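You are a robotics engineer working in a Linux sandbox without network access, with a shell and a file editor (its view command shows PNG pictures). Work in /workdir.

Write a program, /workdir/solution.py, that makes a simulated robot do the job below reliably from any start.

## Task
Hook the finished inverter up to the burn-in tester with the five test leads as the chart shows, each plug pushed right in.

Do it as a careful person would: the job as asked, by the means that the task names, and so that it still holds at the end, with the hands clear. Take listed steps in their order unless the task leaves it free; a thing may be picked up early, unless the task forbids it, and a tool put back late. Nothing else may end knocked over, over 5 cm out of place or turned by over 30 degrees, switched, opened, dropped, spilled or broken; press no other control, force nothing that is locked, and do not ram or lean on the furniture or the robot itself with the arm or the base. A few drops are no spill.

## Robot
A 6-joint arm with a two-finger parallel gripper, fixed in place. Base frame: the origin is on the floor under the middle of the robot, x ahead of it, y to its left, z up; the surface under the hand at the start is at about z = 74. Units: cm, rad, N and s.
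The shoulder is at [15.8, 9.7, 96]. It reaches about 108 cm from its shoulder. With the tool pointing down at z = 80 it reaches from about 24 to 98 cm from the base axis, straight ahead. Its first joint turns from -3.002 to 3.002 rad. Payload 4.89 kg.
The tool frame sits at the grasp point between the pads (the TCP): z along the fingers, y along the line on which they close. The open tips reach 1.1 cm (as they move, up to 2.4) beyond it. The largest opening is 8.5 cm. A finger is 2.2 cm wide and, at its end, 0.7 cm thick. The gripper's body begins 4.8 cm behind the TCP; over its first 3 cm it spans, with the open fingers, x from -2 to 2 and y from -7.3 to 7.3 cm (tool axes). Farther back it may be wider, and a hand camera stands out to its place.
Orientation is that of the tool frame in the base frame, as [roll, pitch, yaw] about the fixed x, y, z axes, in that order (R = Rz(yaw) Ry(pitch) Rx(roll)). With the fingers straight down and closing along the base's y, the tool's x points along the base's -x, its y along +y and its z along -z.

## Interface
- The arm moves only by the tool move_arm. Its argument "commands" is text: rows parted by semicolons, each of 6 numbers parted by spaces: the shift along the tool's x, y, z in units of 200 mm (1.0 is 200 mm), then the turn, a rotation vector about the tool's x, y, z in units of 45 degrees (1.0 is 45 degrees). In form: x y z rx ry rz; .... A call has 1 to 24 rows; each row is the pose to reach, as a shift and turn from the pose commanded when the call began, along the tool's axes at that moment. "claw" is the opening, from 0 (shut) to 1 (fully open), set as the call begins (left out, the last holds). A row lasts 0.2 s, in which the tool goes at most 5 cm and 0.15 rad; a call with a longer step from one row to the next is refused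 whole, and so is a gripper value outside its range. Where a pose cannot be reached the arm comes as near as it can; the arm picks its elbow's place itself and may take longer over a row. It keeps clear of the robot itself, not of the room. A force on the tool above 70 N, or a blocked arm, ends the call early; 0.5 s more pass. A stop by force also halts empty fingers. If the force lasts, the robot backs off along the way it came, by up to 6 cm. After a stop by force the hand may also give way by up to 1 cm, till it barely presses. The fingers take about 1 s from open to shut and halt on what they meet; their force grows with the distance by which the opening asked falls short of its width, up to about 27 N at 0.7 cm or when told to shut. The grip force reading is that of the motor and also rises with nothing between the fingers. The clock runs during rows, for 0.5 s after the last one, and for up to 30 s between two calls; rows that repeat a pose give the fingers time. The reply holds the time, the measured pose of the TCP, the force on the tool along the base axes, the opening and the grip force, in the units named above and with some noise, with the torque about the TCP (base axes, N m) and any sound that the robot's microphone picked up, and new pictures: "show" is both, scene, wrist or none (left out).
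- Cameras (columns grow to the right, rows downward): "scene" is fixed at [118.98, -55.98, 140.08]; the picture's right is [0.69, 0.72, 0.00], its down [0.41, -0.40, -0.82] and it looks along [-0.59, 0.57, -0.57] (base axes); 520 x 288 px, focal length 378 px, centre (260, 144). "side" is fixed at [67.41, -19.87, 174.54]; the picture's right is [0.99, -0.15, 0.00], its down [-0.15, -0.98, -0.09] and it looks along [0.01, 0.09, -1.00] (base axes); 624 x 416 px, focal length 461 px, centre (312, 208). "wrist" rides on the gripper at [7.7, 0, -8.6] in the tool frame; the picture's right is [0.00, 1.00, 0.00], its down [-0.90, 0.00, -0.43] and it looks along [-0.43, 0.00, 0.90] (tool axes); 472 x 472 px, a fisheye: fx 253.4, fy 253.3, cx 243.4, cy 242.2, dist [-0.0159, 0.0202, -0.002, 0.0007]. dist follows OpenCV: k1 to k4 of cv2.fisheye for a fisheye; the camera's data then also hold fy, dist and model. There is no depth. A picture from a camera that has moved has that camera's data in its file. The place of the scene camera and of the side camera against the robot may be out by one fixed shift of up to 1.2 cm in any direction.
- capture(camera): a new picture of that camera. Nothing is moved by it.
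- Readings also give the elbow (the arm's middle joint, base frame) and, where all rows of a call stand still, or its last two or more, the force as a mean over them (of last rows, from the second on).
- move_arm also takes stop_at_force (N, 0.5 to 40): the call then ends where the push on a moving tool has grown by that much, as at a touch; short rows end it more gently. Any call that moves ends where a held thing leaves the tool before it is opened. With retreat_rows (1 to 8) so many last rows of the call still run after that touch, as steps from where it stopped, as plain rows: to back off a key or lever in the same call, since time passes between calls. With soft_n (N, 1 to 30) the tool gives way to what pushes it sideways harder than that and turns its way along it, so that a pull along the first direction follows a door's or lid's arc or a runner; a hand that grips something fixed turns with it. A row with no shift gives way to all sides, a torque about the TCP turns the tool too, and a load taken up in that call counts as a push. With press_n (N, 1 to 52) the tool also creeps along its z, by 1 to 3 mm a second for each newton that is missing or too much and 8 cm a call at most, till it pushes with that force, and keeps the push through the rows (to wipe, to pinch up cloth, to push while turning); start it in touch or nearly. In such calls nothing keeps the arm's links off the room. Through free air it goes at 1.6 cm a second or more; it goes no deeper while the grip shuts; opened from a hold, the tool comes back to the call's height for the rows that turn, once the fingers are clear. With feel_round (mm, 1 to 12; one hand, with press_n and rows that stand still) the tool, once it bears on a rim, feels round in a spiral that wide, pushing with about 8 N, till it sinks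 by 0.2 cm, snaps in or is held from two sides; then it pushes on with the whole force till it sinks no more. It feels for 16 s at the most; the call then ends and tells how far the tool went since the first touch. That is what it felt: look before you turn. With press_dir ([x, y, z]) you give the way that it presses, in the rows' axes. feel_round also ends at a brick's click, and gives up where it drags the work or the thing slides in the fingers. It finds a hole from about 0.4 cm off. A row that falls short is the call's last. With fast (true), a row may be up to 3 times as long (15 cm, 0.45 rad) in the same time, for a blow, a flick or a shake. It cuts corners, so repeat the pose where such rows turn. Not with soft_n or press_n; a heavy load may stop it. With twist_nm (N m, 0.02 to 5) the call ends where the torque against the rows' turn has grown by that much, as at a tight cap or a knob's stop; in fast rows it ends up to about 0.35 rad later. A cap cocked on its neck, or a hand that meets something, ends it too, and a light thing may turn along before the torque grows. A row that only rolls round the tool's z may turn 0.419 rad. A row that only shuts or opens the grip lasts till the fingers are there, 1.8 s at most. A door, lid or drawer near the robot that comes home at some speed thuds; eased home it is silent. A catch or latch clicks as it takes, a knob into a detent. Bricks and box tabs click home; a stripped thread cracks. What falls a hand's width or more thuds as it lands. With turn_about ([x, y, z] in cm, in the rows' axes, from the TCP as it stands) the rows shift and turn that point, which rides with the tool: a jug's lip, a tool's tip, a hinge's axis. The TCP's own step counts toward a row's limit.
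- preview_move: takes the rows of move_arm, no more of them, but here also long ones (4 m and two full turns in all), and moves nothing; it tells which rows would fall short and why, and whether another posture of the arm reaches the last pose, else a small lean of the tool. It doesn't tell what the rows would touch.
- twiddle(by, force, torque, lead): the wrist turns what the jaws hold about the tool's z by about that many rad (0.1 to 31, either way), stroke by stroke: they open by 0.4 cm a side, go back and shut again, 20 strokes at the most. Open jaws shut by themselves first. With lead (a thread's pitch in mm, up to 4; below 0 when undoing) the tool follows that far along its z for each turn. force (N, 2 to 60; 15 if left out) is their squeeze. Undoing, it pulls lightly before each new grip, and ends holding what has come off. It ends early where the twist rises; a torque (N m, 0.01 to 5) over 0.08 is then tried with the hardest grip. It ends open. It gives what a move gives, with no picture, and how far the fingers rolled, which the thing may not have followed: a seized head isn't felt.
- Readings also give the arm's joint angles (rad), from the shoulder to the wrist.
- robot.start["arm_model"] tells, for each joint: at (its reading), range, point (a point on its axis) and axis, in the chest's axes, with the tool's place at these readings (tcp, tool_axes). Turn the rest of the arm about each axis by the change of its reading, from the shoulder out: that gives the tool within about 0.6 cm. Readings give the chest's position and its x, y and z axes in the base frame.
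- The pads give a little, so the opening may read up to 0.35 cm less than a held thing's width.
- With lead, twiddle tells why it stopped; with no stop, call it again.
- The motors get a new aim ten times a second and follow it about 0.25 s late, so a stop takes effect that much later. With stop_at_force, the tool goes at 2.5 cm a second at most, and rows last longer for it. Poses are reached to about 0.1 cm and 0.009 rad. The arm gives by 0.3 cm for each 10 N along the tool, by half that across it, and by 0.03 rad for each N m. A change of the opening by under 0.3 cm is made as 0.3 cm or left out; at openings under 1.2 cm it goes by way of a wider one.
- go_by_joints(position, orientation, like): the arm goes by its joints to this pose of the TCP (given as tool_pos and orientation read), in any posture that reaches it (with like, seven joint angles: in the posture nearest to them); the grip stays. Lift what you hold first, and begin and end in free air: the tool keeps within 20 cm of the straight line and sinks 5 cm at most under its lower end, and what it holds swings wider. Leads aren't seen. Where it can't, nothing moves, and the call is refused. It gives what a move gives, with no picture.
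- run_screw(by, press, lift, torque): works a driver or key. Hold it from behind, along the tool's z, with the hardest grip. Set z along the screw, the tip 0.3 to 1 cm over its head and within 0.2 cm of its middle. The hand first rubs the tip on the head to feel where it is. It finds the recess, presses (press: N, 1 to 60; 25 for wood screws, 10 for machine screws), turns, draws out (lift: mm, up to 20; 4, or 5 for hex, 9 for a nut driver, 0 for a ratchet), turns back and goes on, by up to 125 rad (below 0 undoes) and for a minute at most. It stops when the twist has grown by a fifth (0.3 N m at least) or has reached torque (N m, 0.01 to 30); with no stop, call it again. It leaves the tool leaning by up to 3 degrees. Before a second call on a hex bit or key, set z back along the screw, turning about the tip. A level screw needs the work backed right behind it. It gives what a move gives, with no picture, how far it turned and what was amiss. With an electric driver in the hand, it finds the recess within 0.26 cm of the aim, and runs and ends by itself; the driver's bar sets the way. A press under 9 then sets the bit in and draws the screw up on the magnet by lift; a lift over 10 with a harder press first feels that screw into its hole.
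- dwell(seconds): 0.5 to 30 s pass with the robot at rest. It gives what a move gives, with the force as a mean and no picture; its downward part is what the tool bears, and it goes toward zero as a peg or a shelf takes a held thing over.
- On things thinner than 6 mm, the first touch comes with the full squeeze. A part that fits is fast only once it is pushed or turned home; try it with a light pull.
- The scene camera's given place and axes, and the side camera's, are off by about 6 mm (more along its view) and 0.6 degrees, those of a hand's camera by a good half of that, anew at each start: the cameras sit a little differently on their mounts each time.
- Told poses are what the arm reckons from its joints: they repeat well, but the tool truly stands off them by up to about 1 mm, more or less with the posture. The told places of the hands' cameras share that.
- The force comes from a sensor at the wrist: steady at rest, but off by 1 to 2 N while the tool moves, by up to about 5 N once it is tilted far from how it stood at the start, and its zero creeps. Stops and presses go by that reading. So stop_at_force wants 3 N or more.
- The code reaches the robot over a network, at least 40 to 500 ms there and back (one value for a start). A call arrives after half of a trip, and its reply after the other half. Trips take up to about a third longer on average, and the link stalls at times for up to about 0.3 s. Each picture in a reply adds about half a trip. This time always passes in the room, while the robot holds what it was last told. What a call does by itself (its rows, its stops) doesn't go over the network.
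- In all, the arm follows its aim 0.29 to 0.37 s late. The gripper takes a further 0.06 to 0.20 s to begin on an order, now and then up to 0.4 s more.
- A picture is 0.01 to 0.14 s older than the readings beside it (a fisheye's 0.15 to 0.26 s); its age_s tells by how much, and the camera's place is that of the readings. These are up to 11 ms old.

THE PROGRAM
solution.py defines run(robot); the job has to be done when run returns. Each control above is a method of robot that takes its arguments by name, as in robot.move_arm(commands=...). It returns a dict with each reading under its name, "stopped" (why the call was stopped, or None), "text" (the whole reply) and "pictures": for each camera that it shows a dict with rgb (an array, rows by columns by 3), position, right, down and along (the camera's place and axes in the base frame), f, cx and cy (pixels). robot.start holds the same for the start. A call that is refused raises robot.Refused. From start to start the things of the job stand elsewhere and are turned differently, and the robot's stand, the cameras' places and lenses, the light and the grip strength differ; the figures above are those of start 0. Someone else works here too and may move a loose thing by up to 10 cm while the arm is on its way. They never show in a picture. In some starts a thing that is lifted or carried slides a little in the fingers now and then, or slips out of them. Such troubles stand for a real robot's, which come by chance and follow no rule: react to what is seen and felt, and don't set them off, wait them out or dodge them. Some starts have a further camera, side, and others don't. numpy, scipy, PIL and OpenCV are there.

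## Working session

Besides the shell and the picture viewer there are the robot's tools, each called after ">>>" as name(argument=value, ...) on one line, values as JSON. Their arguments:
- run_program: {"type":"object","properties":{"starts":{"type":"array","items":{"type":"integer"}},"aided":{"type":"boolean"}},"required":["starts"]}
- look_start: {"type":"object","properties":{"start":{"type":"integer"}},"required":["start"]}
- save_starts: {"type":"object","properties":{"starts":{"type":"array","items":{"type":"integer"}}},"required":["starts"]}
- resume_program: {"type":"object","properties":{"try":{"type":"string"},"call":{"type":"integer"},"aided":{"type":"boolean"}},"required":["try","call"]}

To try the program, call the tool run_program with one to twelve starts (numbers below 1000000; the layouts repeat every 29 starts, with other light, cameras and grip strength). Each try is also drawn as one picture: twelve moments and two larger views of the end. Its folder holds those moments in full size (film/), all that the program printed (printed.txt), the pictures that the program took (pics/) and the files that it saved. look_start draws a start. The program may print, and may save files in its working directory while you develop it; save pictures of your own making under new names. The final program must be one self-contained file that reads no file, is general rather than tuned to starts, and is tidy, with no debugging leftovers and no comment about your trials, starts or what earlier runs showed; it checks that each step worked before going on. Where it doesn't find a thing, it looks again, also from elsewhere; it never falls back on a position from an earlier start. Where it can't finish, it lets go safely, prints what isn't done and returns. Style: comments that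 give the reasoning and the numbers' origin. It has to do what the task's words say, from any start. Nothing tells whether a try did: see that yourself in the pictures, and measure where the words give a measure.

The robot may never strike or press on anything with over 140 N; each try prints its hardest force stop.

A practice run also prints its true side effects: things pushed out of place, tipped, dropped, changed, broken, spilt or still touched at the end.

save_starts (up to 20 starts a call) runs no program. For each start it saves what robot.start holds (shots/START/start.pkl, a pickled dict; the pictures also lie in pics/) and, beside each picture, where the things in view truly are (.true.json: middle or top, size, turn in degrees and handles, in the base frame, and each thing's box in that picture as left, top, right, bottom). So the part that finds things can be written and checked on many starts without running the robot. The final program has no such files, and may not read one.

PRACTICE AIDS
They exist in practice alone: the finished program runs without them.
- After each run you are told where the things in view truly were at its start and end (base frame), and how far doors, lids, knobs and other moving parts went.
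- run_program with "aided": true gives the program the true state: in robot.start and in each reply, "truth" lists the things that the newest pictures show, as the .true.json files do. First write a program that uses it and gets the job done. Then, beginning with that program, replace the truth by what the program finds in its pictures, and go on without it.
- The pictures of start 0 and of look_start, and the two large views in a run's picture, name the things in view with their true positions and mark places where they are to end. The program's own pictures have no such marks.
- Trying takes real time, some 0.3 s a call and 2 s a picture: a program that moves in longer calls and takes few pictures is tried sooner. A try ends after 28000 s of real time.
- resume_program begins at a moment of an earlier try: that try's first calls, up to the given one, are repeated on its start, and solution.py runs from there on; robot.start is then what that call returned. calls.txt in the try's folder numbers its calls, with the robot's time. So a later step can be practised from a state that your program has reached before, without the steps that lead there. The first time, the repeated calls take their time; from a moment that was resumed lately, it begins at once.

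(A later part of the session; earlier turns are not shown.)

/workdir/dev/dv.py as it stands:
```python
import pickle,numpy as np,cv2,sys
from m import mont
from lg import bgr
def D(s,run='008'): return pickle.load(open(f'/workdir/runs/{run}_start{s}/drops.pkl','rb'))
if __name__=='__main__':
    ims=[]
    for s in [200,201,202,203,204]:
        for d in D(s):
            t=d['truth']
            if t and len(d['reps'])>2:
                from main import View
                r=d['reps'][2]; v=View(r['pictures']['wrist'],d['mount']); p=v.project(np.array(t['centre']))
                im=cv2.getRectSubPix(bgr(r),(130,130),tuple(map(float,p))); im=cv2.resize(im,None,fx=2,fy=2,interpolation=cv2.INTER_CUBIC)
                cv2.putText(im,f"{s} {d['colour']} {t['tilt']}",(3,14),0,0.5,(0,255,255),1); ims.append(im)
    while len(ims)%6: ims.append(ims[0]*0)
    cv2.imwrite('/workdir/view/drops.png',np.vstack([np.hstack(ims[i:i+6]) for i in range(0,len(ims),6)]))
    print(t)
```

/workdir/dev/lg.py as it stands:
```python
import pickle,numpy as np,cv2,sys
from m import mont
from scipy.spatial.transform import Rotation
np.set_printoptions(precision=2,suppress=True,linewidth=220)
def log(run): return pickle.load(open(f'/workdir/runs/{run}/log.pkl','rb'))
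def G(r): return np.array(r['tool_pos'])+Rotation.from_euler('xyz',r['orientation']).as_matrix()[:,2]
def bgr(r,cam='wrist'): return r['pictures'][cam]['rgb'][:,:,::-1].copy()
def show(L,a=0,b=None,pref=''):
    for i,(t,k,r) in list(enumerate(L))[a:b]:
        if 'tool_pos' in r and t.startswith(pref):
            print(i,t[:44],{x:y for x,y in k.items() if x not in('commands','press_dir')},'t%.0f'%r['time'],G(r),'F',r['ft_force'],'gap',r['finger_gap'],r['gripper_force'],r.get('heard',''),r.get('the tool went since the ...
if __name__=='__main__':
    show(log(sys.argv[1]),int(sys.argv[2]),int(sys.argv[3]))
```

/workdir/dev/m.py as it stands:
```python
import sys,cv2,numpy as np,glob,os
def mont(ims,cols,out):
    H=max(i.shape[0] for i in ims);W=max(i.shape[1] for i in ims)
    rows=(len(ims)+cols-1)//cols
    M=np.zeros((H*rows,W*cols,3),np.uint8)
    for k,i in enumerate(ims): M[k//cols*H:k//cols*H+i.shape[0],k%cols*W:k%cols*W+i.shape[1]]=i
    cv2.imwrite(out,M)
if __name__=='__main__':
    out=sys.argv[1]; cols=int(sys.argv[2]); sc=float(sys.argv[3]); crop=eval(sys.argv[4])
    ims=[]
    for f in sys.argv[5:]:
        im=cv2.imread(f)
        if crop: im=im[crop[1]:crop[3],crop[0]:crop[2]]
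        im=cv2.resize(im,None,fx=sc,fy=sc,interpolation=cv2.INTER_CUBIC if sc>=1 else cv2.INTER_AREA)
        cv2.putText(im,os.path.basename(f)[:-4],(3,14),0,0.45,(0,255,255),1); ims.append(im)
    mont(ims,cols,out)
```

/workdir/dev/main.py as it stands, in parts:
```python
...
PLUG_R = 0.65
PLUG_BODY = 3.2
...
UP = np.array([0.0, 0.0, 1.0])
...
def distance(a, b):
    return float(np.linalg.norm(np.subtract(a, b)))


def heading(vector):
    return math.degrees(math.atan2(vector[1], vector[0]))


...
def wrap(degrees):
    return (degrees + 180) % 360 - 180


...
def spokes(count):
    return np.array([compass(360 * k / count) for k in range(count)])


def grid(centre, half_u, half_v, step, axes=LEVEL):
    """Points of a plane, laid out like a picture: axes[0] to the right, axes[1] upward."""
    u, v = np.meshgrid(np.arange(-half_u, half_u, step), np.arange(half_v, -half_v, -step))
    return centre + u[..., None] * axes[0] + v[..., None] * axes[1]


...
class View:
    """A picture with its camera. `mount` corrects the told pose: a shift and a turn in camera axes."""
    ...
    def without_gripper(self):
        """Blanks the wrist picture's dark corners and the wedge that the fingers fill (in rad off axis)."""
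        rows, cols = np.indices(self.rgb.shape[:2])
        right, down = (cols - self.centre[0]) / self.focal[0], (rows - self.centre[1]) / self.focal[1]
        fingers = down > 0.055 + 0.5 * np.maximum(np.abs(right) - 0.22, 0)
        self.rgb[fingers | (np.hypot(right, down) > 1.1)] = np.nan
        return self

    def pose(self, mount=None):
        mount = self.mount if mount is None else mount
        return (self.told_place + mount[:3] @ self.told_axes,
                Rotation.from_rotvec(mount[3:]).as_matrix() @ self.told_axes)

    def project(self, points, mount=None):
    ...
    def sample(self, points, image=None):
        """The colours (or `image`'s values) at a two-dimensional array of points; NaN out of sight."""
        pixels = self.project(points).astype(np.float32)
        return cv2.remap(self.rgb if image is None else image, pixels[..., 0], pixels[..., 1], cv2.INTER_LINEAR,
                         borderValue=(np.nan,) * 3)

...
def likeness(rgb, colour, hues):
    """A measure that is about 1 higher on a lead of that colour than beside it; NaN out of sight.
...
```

```bash
cd /workdir/dev; sed -n '78,88p' ../runs/009_start208/calls.txt | tr '\n' ';'; cat > ../solution.py <<'E'
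def run(robot):
    print(robot.start['text'])
E
```

```text
78 156.9 s move_arm;79 158.3 s move_arm;80 160.8 s move_arm;81 162.2 s move_arm;82 163.2 s move_arm;83 164.6 s move_arm;84 167.5 s move_arm;85 168.7 s move_arm;86 170.2 s move_arm;87 176.0 s move_arm;88 177.9 s move_arm;
```

>>> resume_program(try="009_start208", call=82)

```text
start 208: the program ran to its end; ended at 163 s after 0 calls; force stops 0; side effects: bt brown inverter plug is still touched; picture: runs/011_start208/film.png
truly, at the start (base frame, cm): red test lead middle [74.0, -9.7, 75.1]; red plug middle [53.5, -9.8, 76.9], turned 0.0 degrees; red plug middle [94.5, -9.8, 76.9], turned 180.0 degrees; black test lead middle [74.0, -6.9, 75.0]; black plug middle [50.9, -7.1, 76.9], turned 0.0 degrees; black plug middle [97.1, -7.1, 76.9], turned 180.0 degrees; brown test lead middle [74.0, -4.3, 75.1]; brown plug middle [53.5, -4.4, 76.9], turned 0.0 degrees; brown plug middle [94.5, -4.4, 76.9], turned 180.0 degrees; blue test lead middle [74.0, -1.5, 75.0]; blue plug middle [50.9, -1.7, 76.9], turned 0.0 degrees; blue plug middle [97.1, -1.7, 76.9], turned -180.0 degrees; green test lead middle [74.0, 1.1, 75.1]; green plug middle [53.5, 1.0, 76.9], turned 0.0 degrees; green plug middle [94.5, 1.0, 76.9], turned 180.0 degrees
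truly, at the end (base frame, cm): red test lead middle [74.0, -9.7, 75.1]; red plug middle [53.5, -9.8, 76.9], turned 0.0 degrees; red plug middle [94.5, -9.8, 76.9], turned 180.0 degrees; black test lead middle [74.0, -6.9, 75.0]; black plug middle [50.9, -7.1, 76.9], turned 3.0 degrees; black plug middle [97.1, -7.1, 76.9], turned 180.0 degrees; brown test lead middle [73.8, -5.0, 76.3]; brown plug middle [53.4, -4.5, 79.3], turned -2.0 degrees; brown plug middle [94.4, -4.4, 76.9], turned -174.0 degrees; blue test lead middle [77.7, -2.1, 75.8]; blue plug middle [65.5, 8.6, 79.9], turned -68.0 degrees; blue plug middle [97.6, 1.8, 76.8], turned -163.0 degrees; green test lead middle [71.4, 0.6, 75.9]; green plug middle [53.5, 1.0, 76.9], turned 4.0 degrees; green plug middle [79.5, 8.6, 79.9], turned -112.0 degrees; finished inverter middle [60.5, 11.6, 76.6], turned 0.0 degrees
time: 163.2
tool_pos: [53.65, -4.5, 81.52]
orientation: [3.14, 0.004, -3.138]
ft_force: [0.4, -0.3, -0.9]
ft_torque: [0.03, 0.04, -0.01]
finger_gap: 1.24
gripper_force: 27.0
joint angles: [-0.38, 0.284, 0.0, 2.201, 2.489, 1.567, -0.382]
elbow: [17.4, -3.81, 136.78]
joints allow a turn about the tool's z of: [3.316, -2.618]
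chest position: [0.01, -0.01, 96.01]
chest axes: [[1.0, 0.0, 0.0], [0.0, 1.0, 0.0], [0.0, 0.0, 1.0]]
```

>>> resume_program(try="009_start208", call=87)

```text
start 208: the program ran to its end; ended at 175 s after 0 calls; force stops 0; side effects: bt brown inverter plug is still touched; picture: runs/012_start208/film.png
truly, at the start (base frame, cm): red test lead middle [74.0, -9.7, 75.1]; red plug middle [53.5, -9.8, 76.9], turned 0.0 degrees; red plug middle [94.5, -9.8, 76.9], turned 180.0 degrees; black test lead middle [74.0, -6.9, 75.0]; black plug middle [50.9, -7.1, 76.9], turned 0.0 degrees; black plug middle [97.1, -7.1, 76.9], turned 180.0 degrees; brown test lead middle [74.0, -4.3, 75.1]; brown plug middle [53.5, -4.4, 76.9], turned 0.0 degrees; brown plug middle [94.5, -4.4, 76.9], turned 180.0 degrees; blue test lead middle [74.0, -1.5, 75.0]; blue plug middle [50.9, -1.7, 76.9], turned 0.0 degrees; blue plug middle [97.1, -1.7, 76.9], turned -180.0 degrees; green test lead middle [74.0, 1.1, 75.1]; green plug middle [53.5, 1.0, 76.9], turned 0.0 degrees; green plug middle [94.5, 1.0, 76.9], turned 180.0 degrees
truly, at the end (base frame, cm): red test lead middle [74.0, -9.7, 75.1]; red plug middle [53.5, -9.8, 76.9], turned 0.0 degrees; red plug middle [94.5, -9.8, 76.9], turned 180.0 degrees; black test lead middle [74.0, -6.9, 75.0]; black plug middle [50.9, -7.1, 76.9], turned 3.0 degrees; black plug middle [97.1, -7.1, 76.9], turned 180.0 degrees; brown test lead middle [75.2, -2.6, 76.1]; brown plug middle [61.3, 8.6, 79.9], turned -70.0 degrees; brown plug middle [94.5, -4.4, 76.9], turned -171.0 degrees; blue test lead middle [77.8, -2.1, 75.8]; blue plug middle [65.5, 8.6, 79.9], turned -68.0 degrees; blue plug middle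 [97.6, 1.8, 76.8], turned -163.0 degrees; green test lead middle [71.4, 0.6, 75.9]; green plug middle [53.5, 1.0, 76.9], turned 4.0 degrees; green plug middle [79.5, 8.6, 79.9], turned -112.0 degrees; finished inverter middle [60.5, 11.6, 76.6], turned 0.0 degrees
time: 174.6
tool_pos: [61.4, 8.42, 82.13]
orientation: [-3.136, -0.005, 1.953]
ft_force: [0.1, -1.0, -0.3]
mean force: [-0.94, -1.47, 8.32]
ft_torque: [0.04, -0.06, -0.01]
finger_gap: 1.24
gripper_force: 26.2
joint angles: [-0.091, 0.424, 0.0, 1.955, 2.372, 1.569, 1.098]
elbow: [23.51, -0.9, 134.69]
joints allow a turn about the tool's z of: [1.92, -4.014]
the tool went since the first touch: [0.04, -0.06, -1.27]
chest position: [0.02, -0.01, 96.01]
chest axes: [[1.0, 0.0, -0.0001], [0.0, 1.0, 0.0], [0.0001, 0.0, 1.0]]
heard: snap
stopped in row 10: it sank and bears again, or is held from two sides; the commanded pose is now the measured one
```

```bash
cd /workdir/dev; cat > loose.py <<'E'
from main import *
SLEEVE_AT = 2.3
Pose = namedtuple("Pose", "top axis cable score")
EW=0.5

def unit(vectors):
    return np.asarray(vectors, float) / (np.linalg.norm(vectors, axis=-1, keepdims=True) + 1e-9)

def agreed(scores):
    """The mean over the views that see a place; a single view counts half."""
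    return np.nansum(scores, 0) / np.maximum(np.isfinite(scores).sum(0), min(len(scores), 2))

def thick_spots(views, likes, points):
    patches = []
    for view, like in zip(views, likes):
        pixels_per_cm = view.focal[0] / (view.pose()[0][2] - points[..., 2].mean())
        narrow, wide = (cv2.morphologyEx(np.nan_to_num(like, nan=np.nanmin(like)), cv2.MORPH_OPEN,
                                         cv2.getStructuringElement(cv2.MORPH_ELLIPSE, (2 * round(r * pixels_per_cm) + 1,) * 2)) for r in (0.35, 1.0))
        patch = np.where(np.isfinite(like), np.tanh(1.5 * (narrow - wide)), np.nan).astype(np.float32)
        patches.append([view.sample(layer, patch) for layer in points])
    score = ndimage.gaussian_filter(agreed(patches), 1.0)
    found = np.argwhere((score > 0.2) & (score == ndimage.maximum_filter(score, 9)))
    return [points[tuple(at)] for at in sorted(found, key=lambda at: -score[tuple(at)])]

def silhouette_score(view, like, middles, axes, gap):
    sight = unit(middles - view.pose()[0])
    side = unit(np.cross(sight, axes))
    ahead = np.cross(side, sight)
    rim = np.cross(side, axes); rim *= np.sign(np.sum(rim * ahead, -1, keepdims=True))
    outline = [(s * axes + way * PLUG_R * side, way * side) for way in (1, -1) for s in (-1.3, -0.45, 0.45, 1.3)]
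    outline += [(way * (PLUG_BODY / 2 * axes + PLUG_R * (c * rim + s * side)), way * (c * ahead + s * side))
               for way in (1, -1) for c, s in ((0.5, 0.87), (0.94, 0.34), (0.94, -0.34), (0.5, -0.87))]
    at, normal = np.moveaxis(np.array(outline), 1, 0)
    inside, outside = (view.sample(middles + at + g * normal, like) for g in (-gap - 0.1, gap + 0.2))
    stands = np.tanh(1.5 * (inside - outside))
    inside, outside = (view.sample(middles + at + g * normal) for g in (-gap, gap))
    edge = np.sqrt(np.linalg.norm(inside - outside, axis=-1) / 100).clip(0, 1)
    parts = (stands * (1 - EW) + EW * edge * (stands > -0.1)).reshape(4, 4, -1).mean(1)
    return 0.3 * parts[:2].min(0) + 0.7 * parts.mean(0)

def fit_pose(views, likes, middle):
    random = np.random.default_rng(0)
    middles, axes = middle[None], UP[None]
    for spread, swing, gap in ((0.7, 9, 0.25), (0.4, 0.4, 0.2), (0.3, 0.25, 0.15), (0.2, 0.15, 0.12), (0.1, 0.1, 0.08), (0.05, 0.05, 0.08)):
        pick = random.integers(len(middles), size=1500)
        middles = np.r_[middles, middles[pick] + spread * random.normal(size=(1500, 3))]
        axes = np.r_[axes, unit(axes[pick] + swing * random.normal(size=(1500, 3)))]
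        scores = agreed([silhouette_score(view, like, middles, axes, gap) for view, like in zip(views, likes)])
        best = np.argsort(-scores)[:12]
        middles, axes = middles[best], axes[best]
    cands=[]
    for axis in (axes[0], -axes[0]):
        top = middles[0] - PLUG_BODY / 2 * axis
        cable, clear = find_sleeve(views, likes, top, axis)
        cands.append(Pose(top, axis, cable, (scores[best[0]], clear)))
    return max(cands, key=lambda pose: pose.score[1])

def find_sleeve(views, likes, top, axis):
    across = unit(np.cross(axis, [0.1, 0.2, 1]))
    ways = spokes(48)[:, :2] @ [across, np.cross(axis, across)]
    line = top + SLEEVE_AT * axis + np.array([0.95, 1.3, 1.65, 2.0])[:, None, None] * ways
    scores = []
    for view, like in zip(views, likes):
        side = 0.55 * unit(np.cross(top - view.pose()[0], ways))
        middle, left, right = (view.sample(line + way * side, like) for way in (0, 1, -1))
        scores.append(np.tanh(1.5 * (middle - np.maximum(left, right))).mean(0))
    score = ndimage.gaussian_filter1d(agreed(scores), 1.0, mode="wrap")
    return ways[score.argmax()], score.max()
E
cat > tl.py <<'E'
from loose import *
import loose
from dv import D
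from lg import bgr
import time,sys
np.set_printoptions(precision=2,suppress=True,linewidth=200)
E=[]
for s,run in [(s,'009') for s in range(205,211)]+[(208,'010')]:
    for d in D(s,run):
        t=d['truth']; t0=time.time()
        V=[View(r['pictures']['wrist'],d['mount']).without_gripper() for r in d['reps']]
        Lk=[likeness(v.rgb,d['colour'],d['hues']) for v in V]
        pts=np.array([grid(d['centre']+[-2,-10,z],36,22,0.4) for z in np.arange(-6,3,0.4)])
        seeds=[p for p in thick_spots(V[:6],Lk[:6],pts) if distance(p[:2],d['fixed'][:2])>1.5]
        C=np.array(t['centre'])
        poses=sorted([fit_pose(V[:6],Lk[:6],p) for p in seeds[:15]],key=lambda p:-sum(p.score))
        poses=[p for p in poses if distance(p.top[:2],d['fixed'][:2])>1.2]
        rank=[i for i,p in enumerate(seeds) if distance(p,C)<2.6]
        good=[p for p in poses if distance(p.top+2*p.axis,C)<1.8]; bad=[p.score for p in poses if distance(p.top+2*p.axis,C)>=1.8]
        p=fit_pose(V[6:],Lk[6:],good[0].top+1.6*good[0].axis if good else C); a=p.axis
        e=p.top+2.5*a-C; te=np.degrees(np.arccos(-a[2]))-t['tilt']; E.append(np.r_[e,te])
        print(s,d['colour'][:3],rank[:1],'good',np.array(good[0].score if good else 0),'bad',np.array(bad[:1]),'fine',np.array(p.score),'err',e,'tilt %+d/%d'%(te,t['tilt']),'cable %d'%wrap(heading(p.cable)-t['yaw']),'%.0fs'%(time.time()-t0))
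print(np.percentile(np.abs(E),[50,90],axis=0))
E
python tl.py
```

```text
205 gre [1] good [0.64 0.46] bad [[0.61 0.07]] fine [0.65 0.54] err [-0.32 -0.02 -0.04] tilt +2/12 cable 1 1s
205 blu [1] good [0.67 0.76] bad [[0.47 0.09]] fine [0.75 0.89] err [-0.03  0.01  0.04] tilt -5/90 cable -1 1s
205 bro [0] good [0.54 0.29] bad [[0.67 0.16]] fine [0.6  0.54] err [ 0.09 -0.02 -0.11] tilt -7/62 cable -1 1s
205 bla [] good 0 bad [[0.82 0.19]] fine [0.68 0.9 ] err [0.03 0.13 0.12] tilt +0/90 cable 2 3s
205 red [0] good [0.7  0.34] bad [[0.71 0.17]] fine [0.72 0.69] err [ 0.05  0.09 -0.13] tilt -5/52 cable 3 1s
206 gre [0] good [0.76 0.76] bad [[0.53 0.08]] fine [0.81 0.82] err [-0.08  0.09 -0.01] tilt -1/74 cable 0 1s
206 blu [1] good [0.74 0.88] bad [[0.49 0.09]] fine [0.75 0.89] err [-0.11  0.14  0.03] tilt -2/90 cable 1 1s
206 bro [0] good [0.57 0.68] bad [[0.6  0.21]] fine [0.62 0.74] err [-0.04  0.09 -0.07] tilt +0/64 cable -1 1s
206 bla [5] good [0.84 0.9 ] bad [[0.68 0.38]] fine [0.8  0.76] err [-0.09  0.22 -0.04] tilt -6/90 cable 0 4s
206 red [0] good [0.65 0.59] bad [[0.45 0.52]] fine [0.72 0.83] err [-0.12  0.2  -0.11] tilt -2/70 cable -1 1s
207 gre [0] good [0.61 0.5 ] bad [[0.48 0.15]] fine [0.59 0.48] err [-0.01 -0.04 -0.  ] tilt -4/31 cable 5 1s
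207 blu [1] good [0.67 0.48] bad [[0.45 0.11]] fine [0.74 0.87] err [0.01 0.09 0.19] tilt -7/91 cable 0 1s
207 bro [0] good [0.51 0.6 ] bad [[0.62 0.14]] fine [0.58 0.62] err [-0.07 -0.05  0.11] tilt -1/70 cable 2 1s
207 bla [4] good [0.77 0.92] bad [[0.65 0.42]] fine [0.76 0.81] err [0.05 0.04 0.01] tilt -6/90 cable 1 4s
207 red [0] good [0.67 0.3 ] bad [[0.43 0.54]] fine [0.69 0.73] err [-0.   -0.06  0.05] tilt -3/57 cable 5 2s
208 gre [1] good [0.62 0.58] bad [[0.53 0.13]] fine [0.63 0.49] err [-0.1   0.05 -0.1 ] tilt +0/1 cable 0 1s
208 blu [0] good [0.71 0.57] bad [[0.36 0.35]] fine [0.77 0.89] err [-0.04 -0.    0.02] tilt +1/91 cable -3 2s
208 bro [0] good [0.65 0.5 ] bad [[0.62 0.15]] fine [0.61 0.51] err [ 0.05  0.01 -0.03] tilt +3/11 cable 0 1s
208 bla [6] good [0.77 0.9 ] bad [[0.65 0.42]] fine [0.8 0.7] err [ 0.07  0.07 -0.16] tilt -3/88 cable 2 3s
208 red [2] good [0.63 0.3 ] bad [[0.39 0.59]] fine [0.74 0.73] err [-0.01  0.07  0.02] tilt +5/75 cable -4 2s
209 gre [0] good [0.62 0.19] bad [[0.46 0.15]] fine [0.63 0.83] err [-0.04  0.03  0.05] tilt -7/91 cable 0 1s
209 blu [2] good [0.64 0.62] bad [[0.62 0.3 ]] fine [0.74 0.9 ] err [-0.19 -0.03  0.02] tilt -2/90 cable -2 1s
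209 bro [0] good [0.61 0.57] bad [[0.49 0.15]] fine [0.64 0.55] err [0.   0.16 0.02] tilt -5/38 cable 0 1s
209 bla [2] good [0.68 0.22] bad [[0.6  0.47]] fine [0.74 0.41] err [-1.48  0.19  1.64] tilt +117/40 cable 0 3s
209 red [0] good [0.53 0.34] bad [[0.67 0.11]] fine [0.6  0.26] err [-0.82  0.73  2.27] tilt +63/90 cable 14 2s
210 gre [1] good [0.59 0.55] bad [[0.52 0.1 ]] fine [0.6  0.49] err [ 0.05 -0.01  0.2 ] tilt +3/1 cable 1 1s
210 blu [1] good [0.69 0.49] bad [[0.44 0.13]] fine [0.73 0.75] err [-0.06  0.07  0.04] tilt -6/90 cable 1 1s
210 bro [0] good [0.8  0.83] bad [[0.54 0.19]] fine [0.79 0.77] err [-0.07 -0.05  0.01] tilt +0/77 cable 1 1s
210 bla [4] good [0.57 0.16] bad [[0.81 0.43]] fine [0.77 0.2 ] err [-0.07  0.06  0.41] tilt -1/90 cable -4 3s
210 red [0] good [0.74 0.38] bad [[0.71 0.15]] fine [0.73 0.79] err [-0.   -0.07 -0.1 ] tilt +0/56 cable 1 2s
208 gre [1] good [0.61 0.56] bad [[0.52 0.15]] fine [0.61 0.53] err [ 0.17 -0.02  0.23] tilt +2/1 cable 0 1s
208 blu [0] good [0.71 0.71] bad [[0.36 0.5 ]] fine [0.73 0.89] err [-0.23  0.08  0.24] tilt +3/91 cable -2 2s
208 bro [0] good [0.57 0.52] bad [[0.59 0.15]] fine [0.63 0.76] err [-0.19 -0.16  0.27] tilt +8/93 cable 2 1s
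208 bla [7] good [0.71 0.82] bad [[0.53 0.42]] fine [0.8  0.77] err [0.01 0.06 0.14] tilt -3/90 cable 0 3s
208 red [1] good [0.64 0.35] bad [[0.43 0.53]] fine [0.72 0.73] err [-0.14  0.01  0.14] tilt -5/75 cable -1 1s
[[0.07 0.06 0.1  3.74]
 [0.21 0.18 0.26 7.48]]
```

```bash
cd /workdir/dev; python - <<'E'
from lg import *
for run in [f'007_start{s}' for s in range(100,110)]:
    L=log(run)
    for i,(t,k,r) in enumerate(L):
        if k.get('press_n')==40:
            print(run,t[:8],[ (round(G(L[j][2])[2],2),L[j][2].get('heard',''),L[j][2]['gripper_force']) for j in range(i-3,i+2)], (L[i-1][2]['stopped'] or '')[18:60])
        if k.get('press_n')==48: show(L,i-2,i+2)
E
cat > tv.py <<'E'
from loose import *
from dv import D
from lg import bgr,mont
ims=[]
for s,k in [(209,4),(207,4)]:
    d=D(s,'009')[k]; C=np.array(d['truth']['centre'])
    row=[]
    for r in d['reps'][6:]:
        v=View(r['pictures']['wrist'],d['mount']).without_gripper(); p=tuple(map(float,v.project(C)))
        row.append(cv2.resize(cv2.getRectSubPix(bgr(r),(130,130),p),None,fx=2.2,fy=2.2,interpolation=cv2.INTER_CUBIC))
    ims+=row
mont(ims,4,'/workdir/view/a.png')
E
python tv.py
```

```text
007_start103 brown T  [(np.float64(84.03), '', 44.9), (np.float64(82.57), '', 44.5), (np.float64(81.82), '', 44.4), (np.float64(81.24), 'snap', 44.8), (np.float64(81.24), '', 0.0)]  it sank and bears again, or is held from 
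007_start104 black I  [(np.float64(83.87), '', 28.5), (np.float64(82.56), '', 29.5), (np.float64(81.62), '', 29.3), (np.float64(80.65), '', 28.7), (np.float64(80.65), '', 0.1)]  it sank and bears again, or is held from 
118 black I press_on_top<connect {'claw': 0} t252 [61.98  3.53 87.54] F [-0.9, -0.1, -1.2] gap 0.0 23.6   
119 black I press_on_top<connect {'stop_at_force': 4} t255 [62.07  3.57 84.26] F [-0.5, 0.3, 0.3] gap 0.0 24.1   stopped in row 1: the force on the tool changed by
120 black I press_down<press_on_top<connect {'press_n': 48} t258 [62.15  3.68 83.74] F [-7.1, 3.4, 47.1] gap 0.0 19.5 snap  
121 black I rise_to<press_on_top<connect {} t260 [62.03  3.63 85.52] F [-1.0, -0.5, 0.0] gap 0.0 23.6   
007_start105 green I  [(np.float64(83.95), '', 25.3), (np.float64(82.41), '', 25.0), (np.float64(81.42), '', 24.6), (np.float64(80.69), 'snap', 24.8), (np.float64(80.69), '', 0.0)]  it sank and bears again, or is held from 
007_start105 black T  [(np.float64(83.82), '', 24.7), (np.float64(82.41), '', 25.0), (np.float64(81.61), '', 24.2), (np.float64(81.01), 'snap', 25.2), (np.float64(81.01), '', 0.1)]  it sank and bears again, or is held from 
007_start109 brown T  [(np.float64(83.85), '', 38.4), (np.float64(82.41), '', 38.4), (np.float64(81.54), '', 38.4), (np.float64(81.04), 'snap', 39.0), (np.float64(81.03), '', 0.1)]  it sank and bears again, or is held from 
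```

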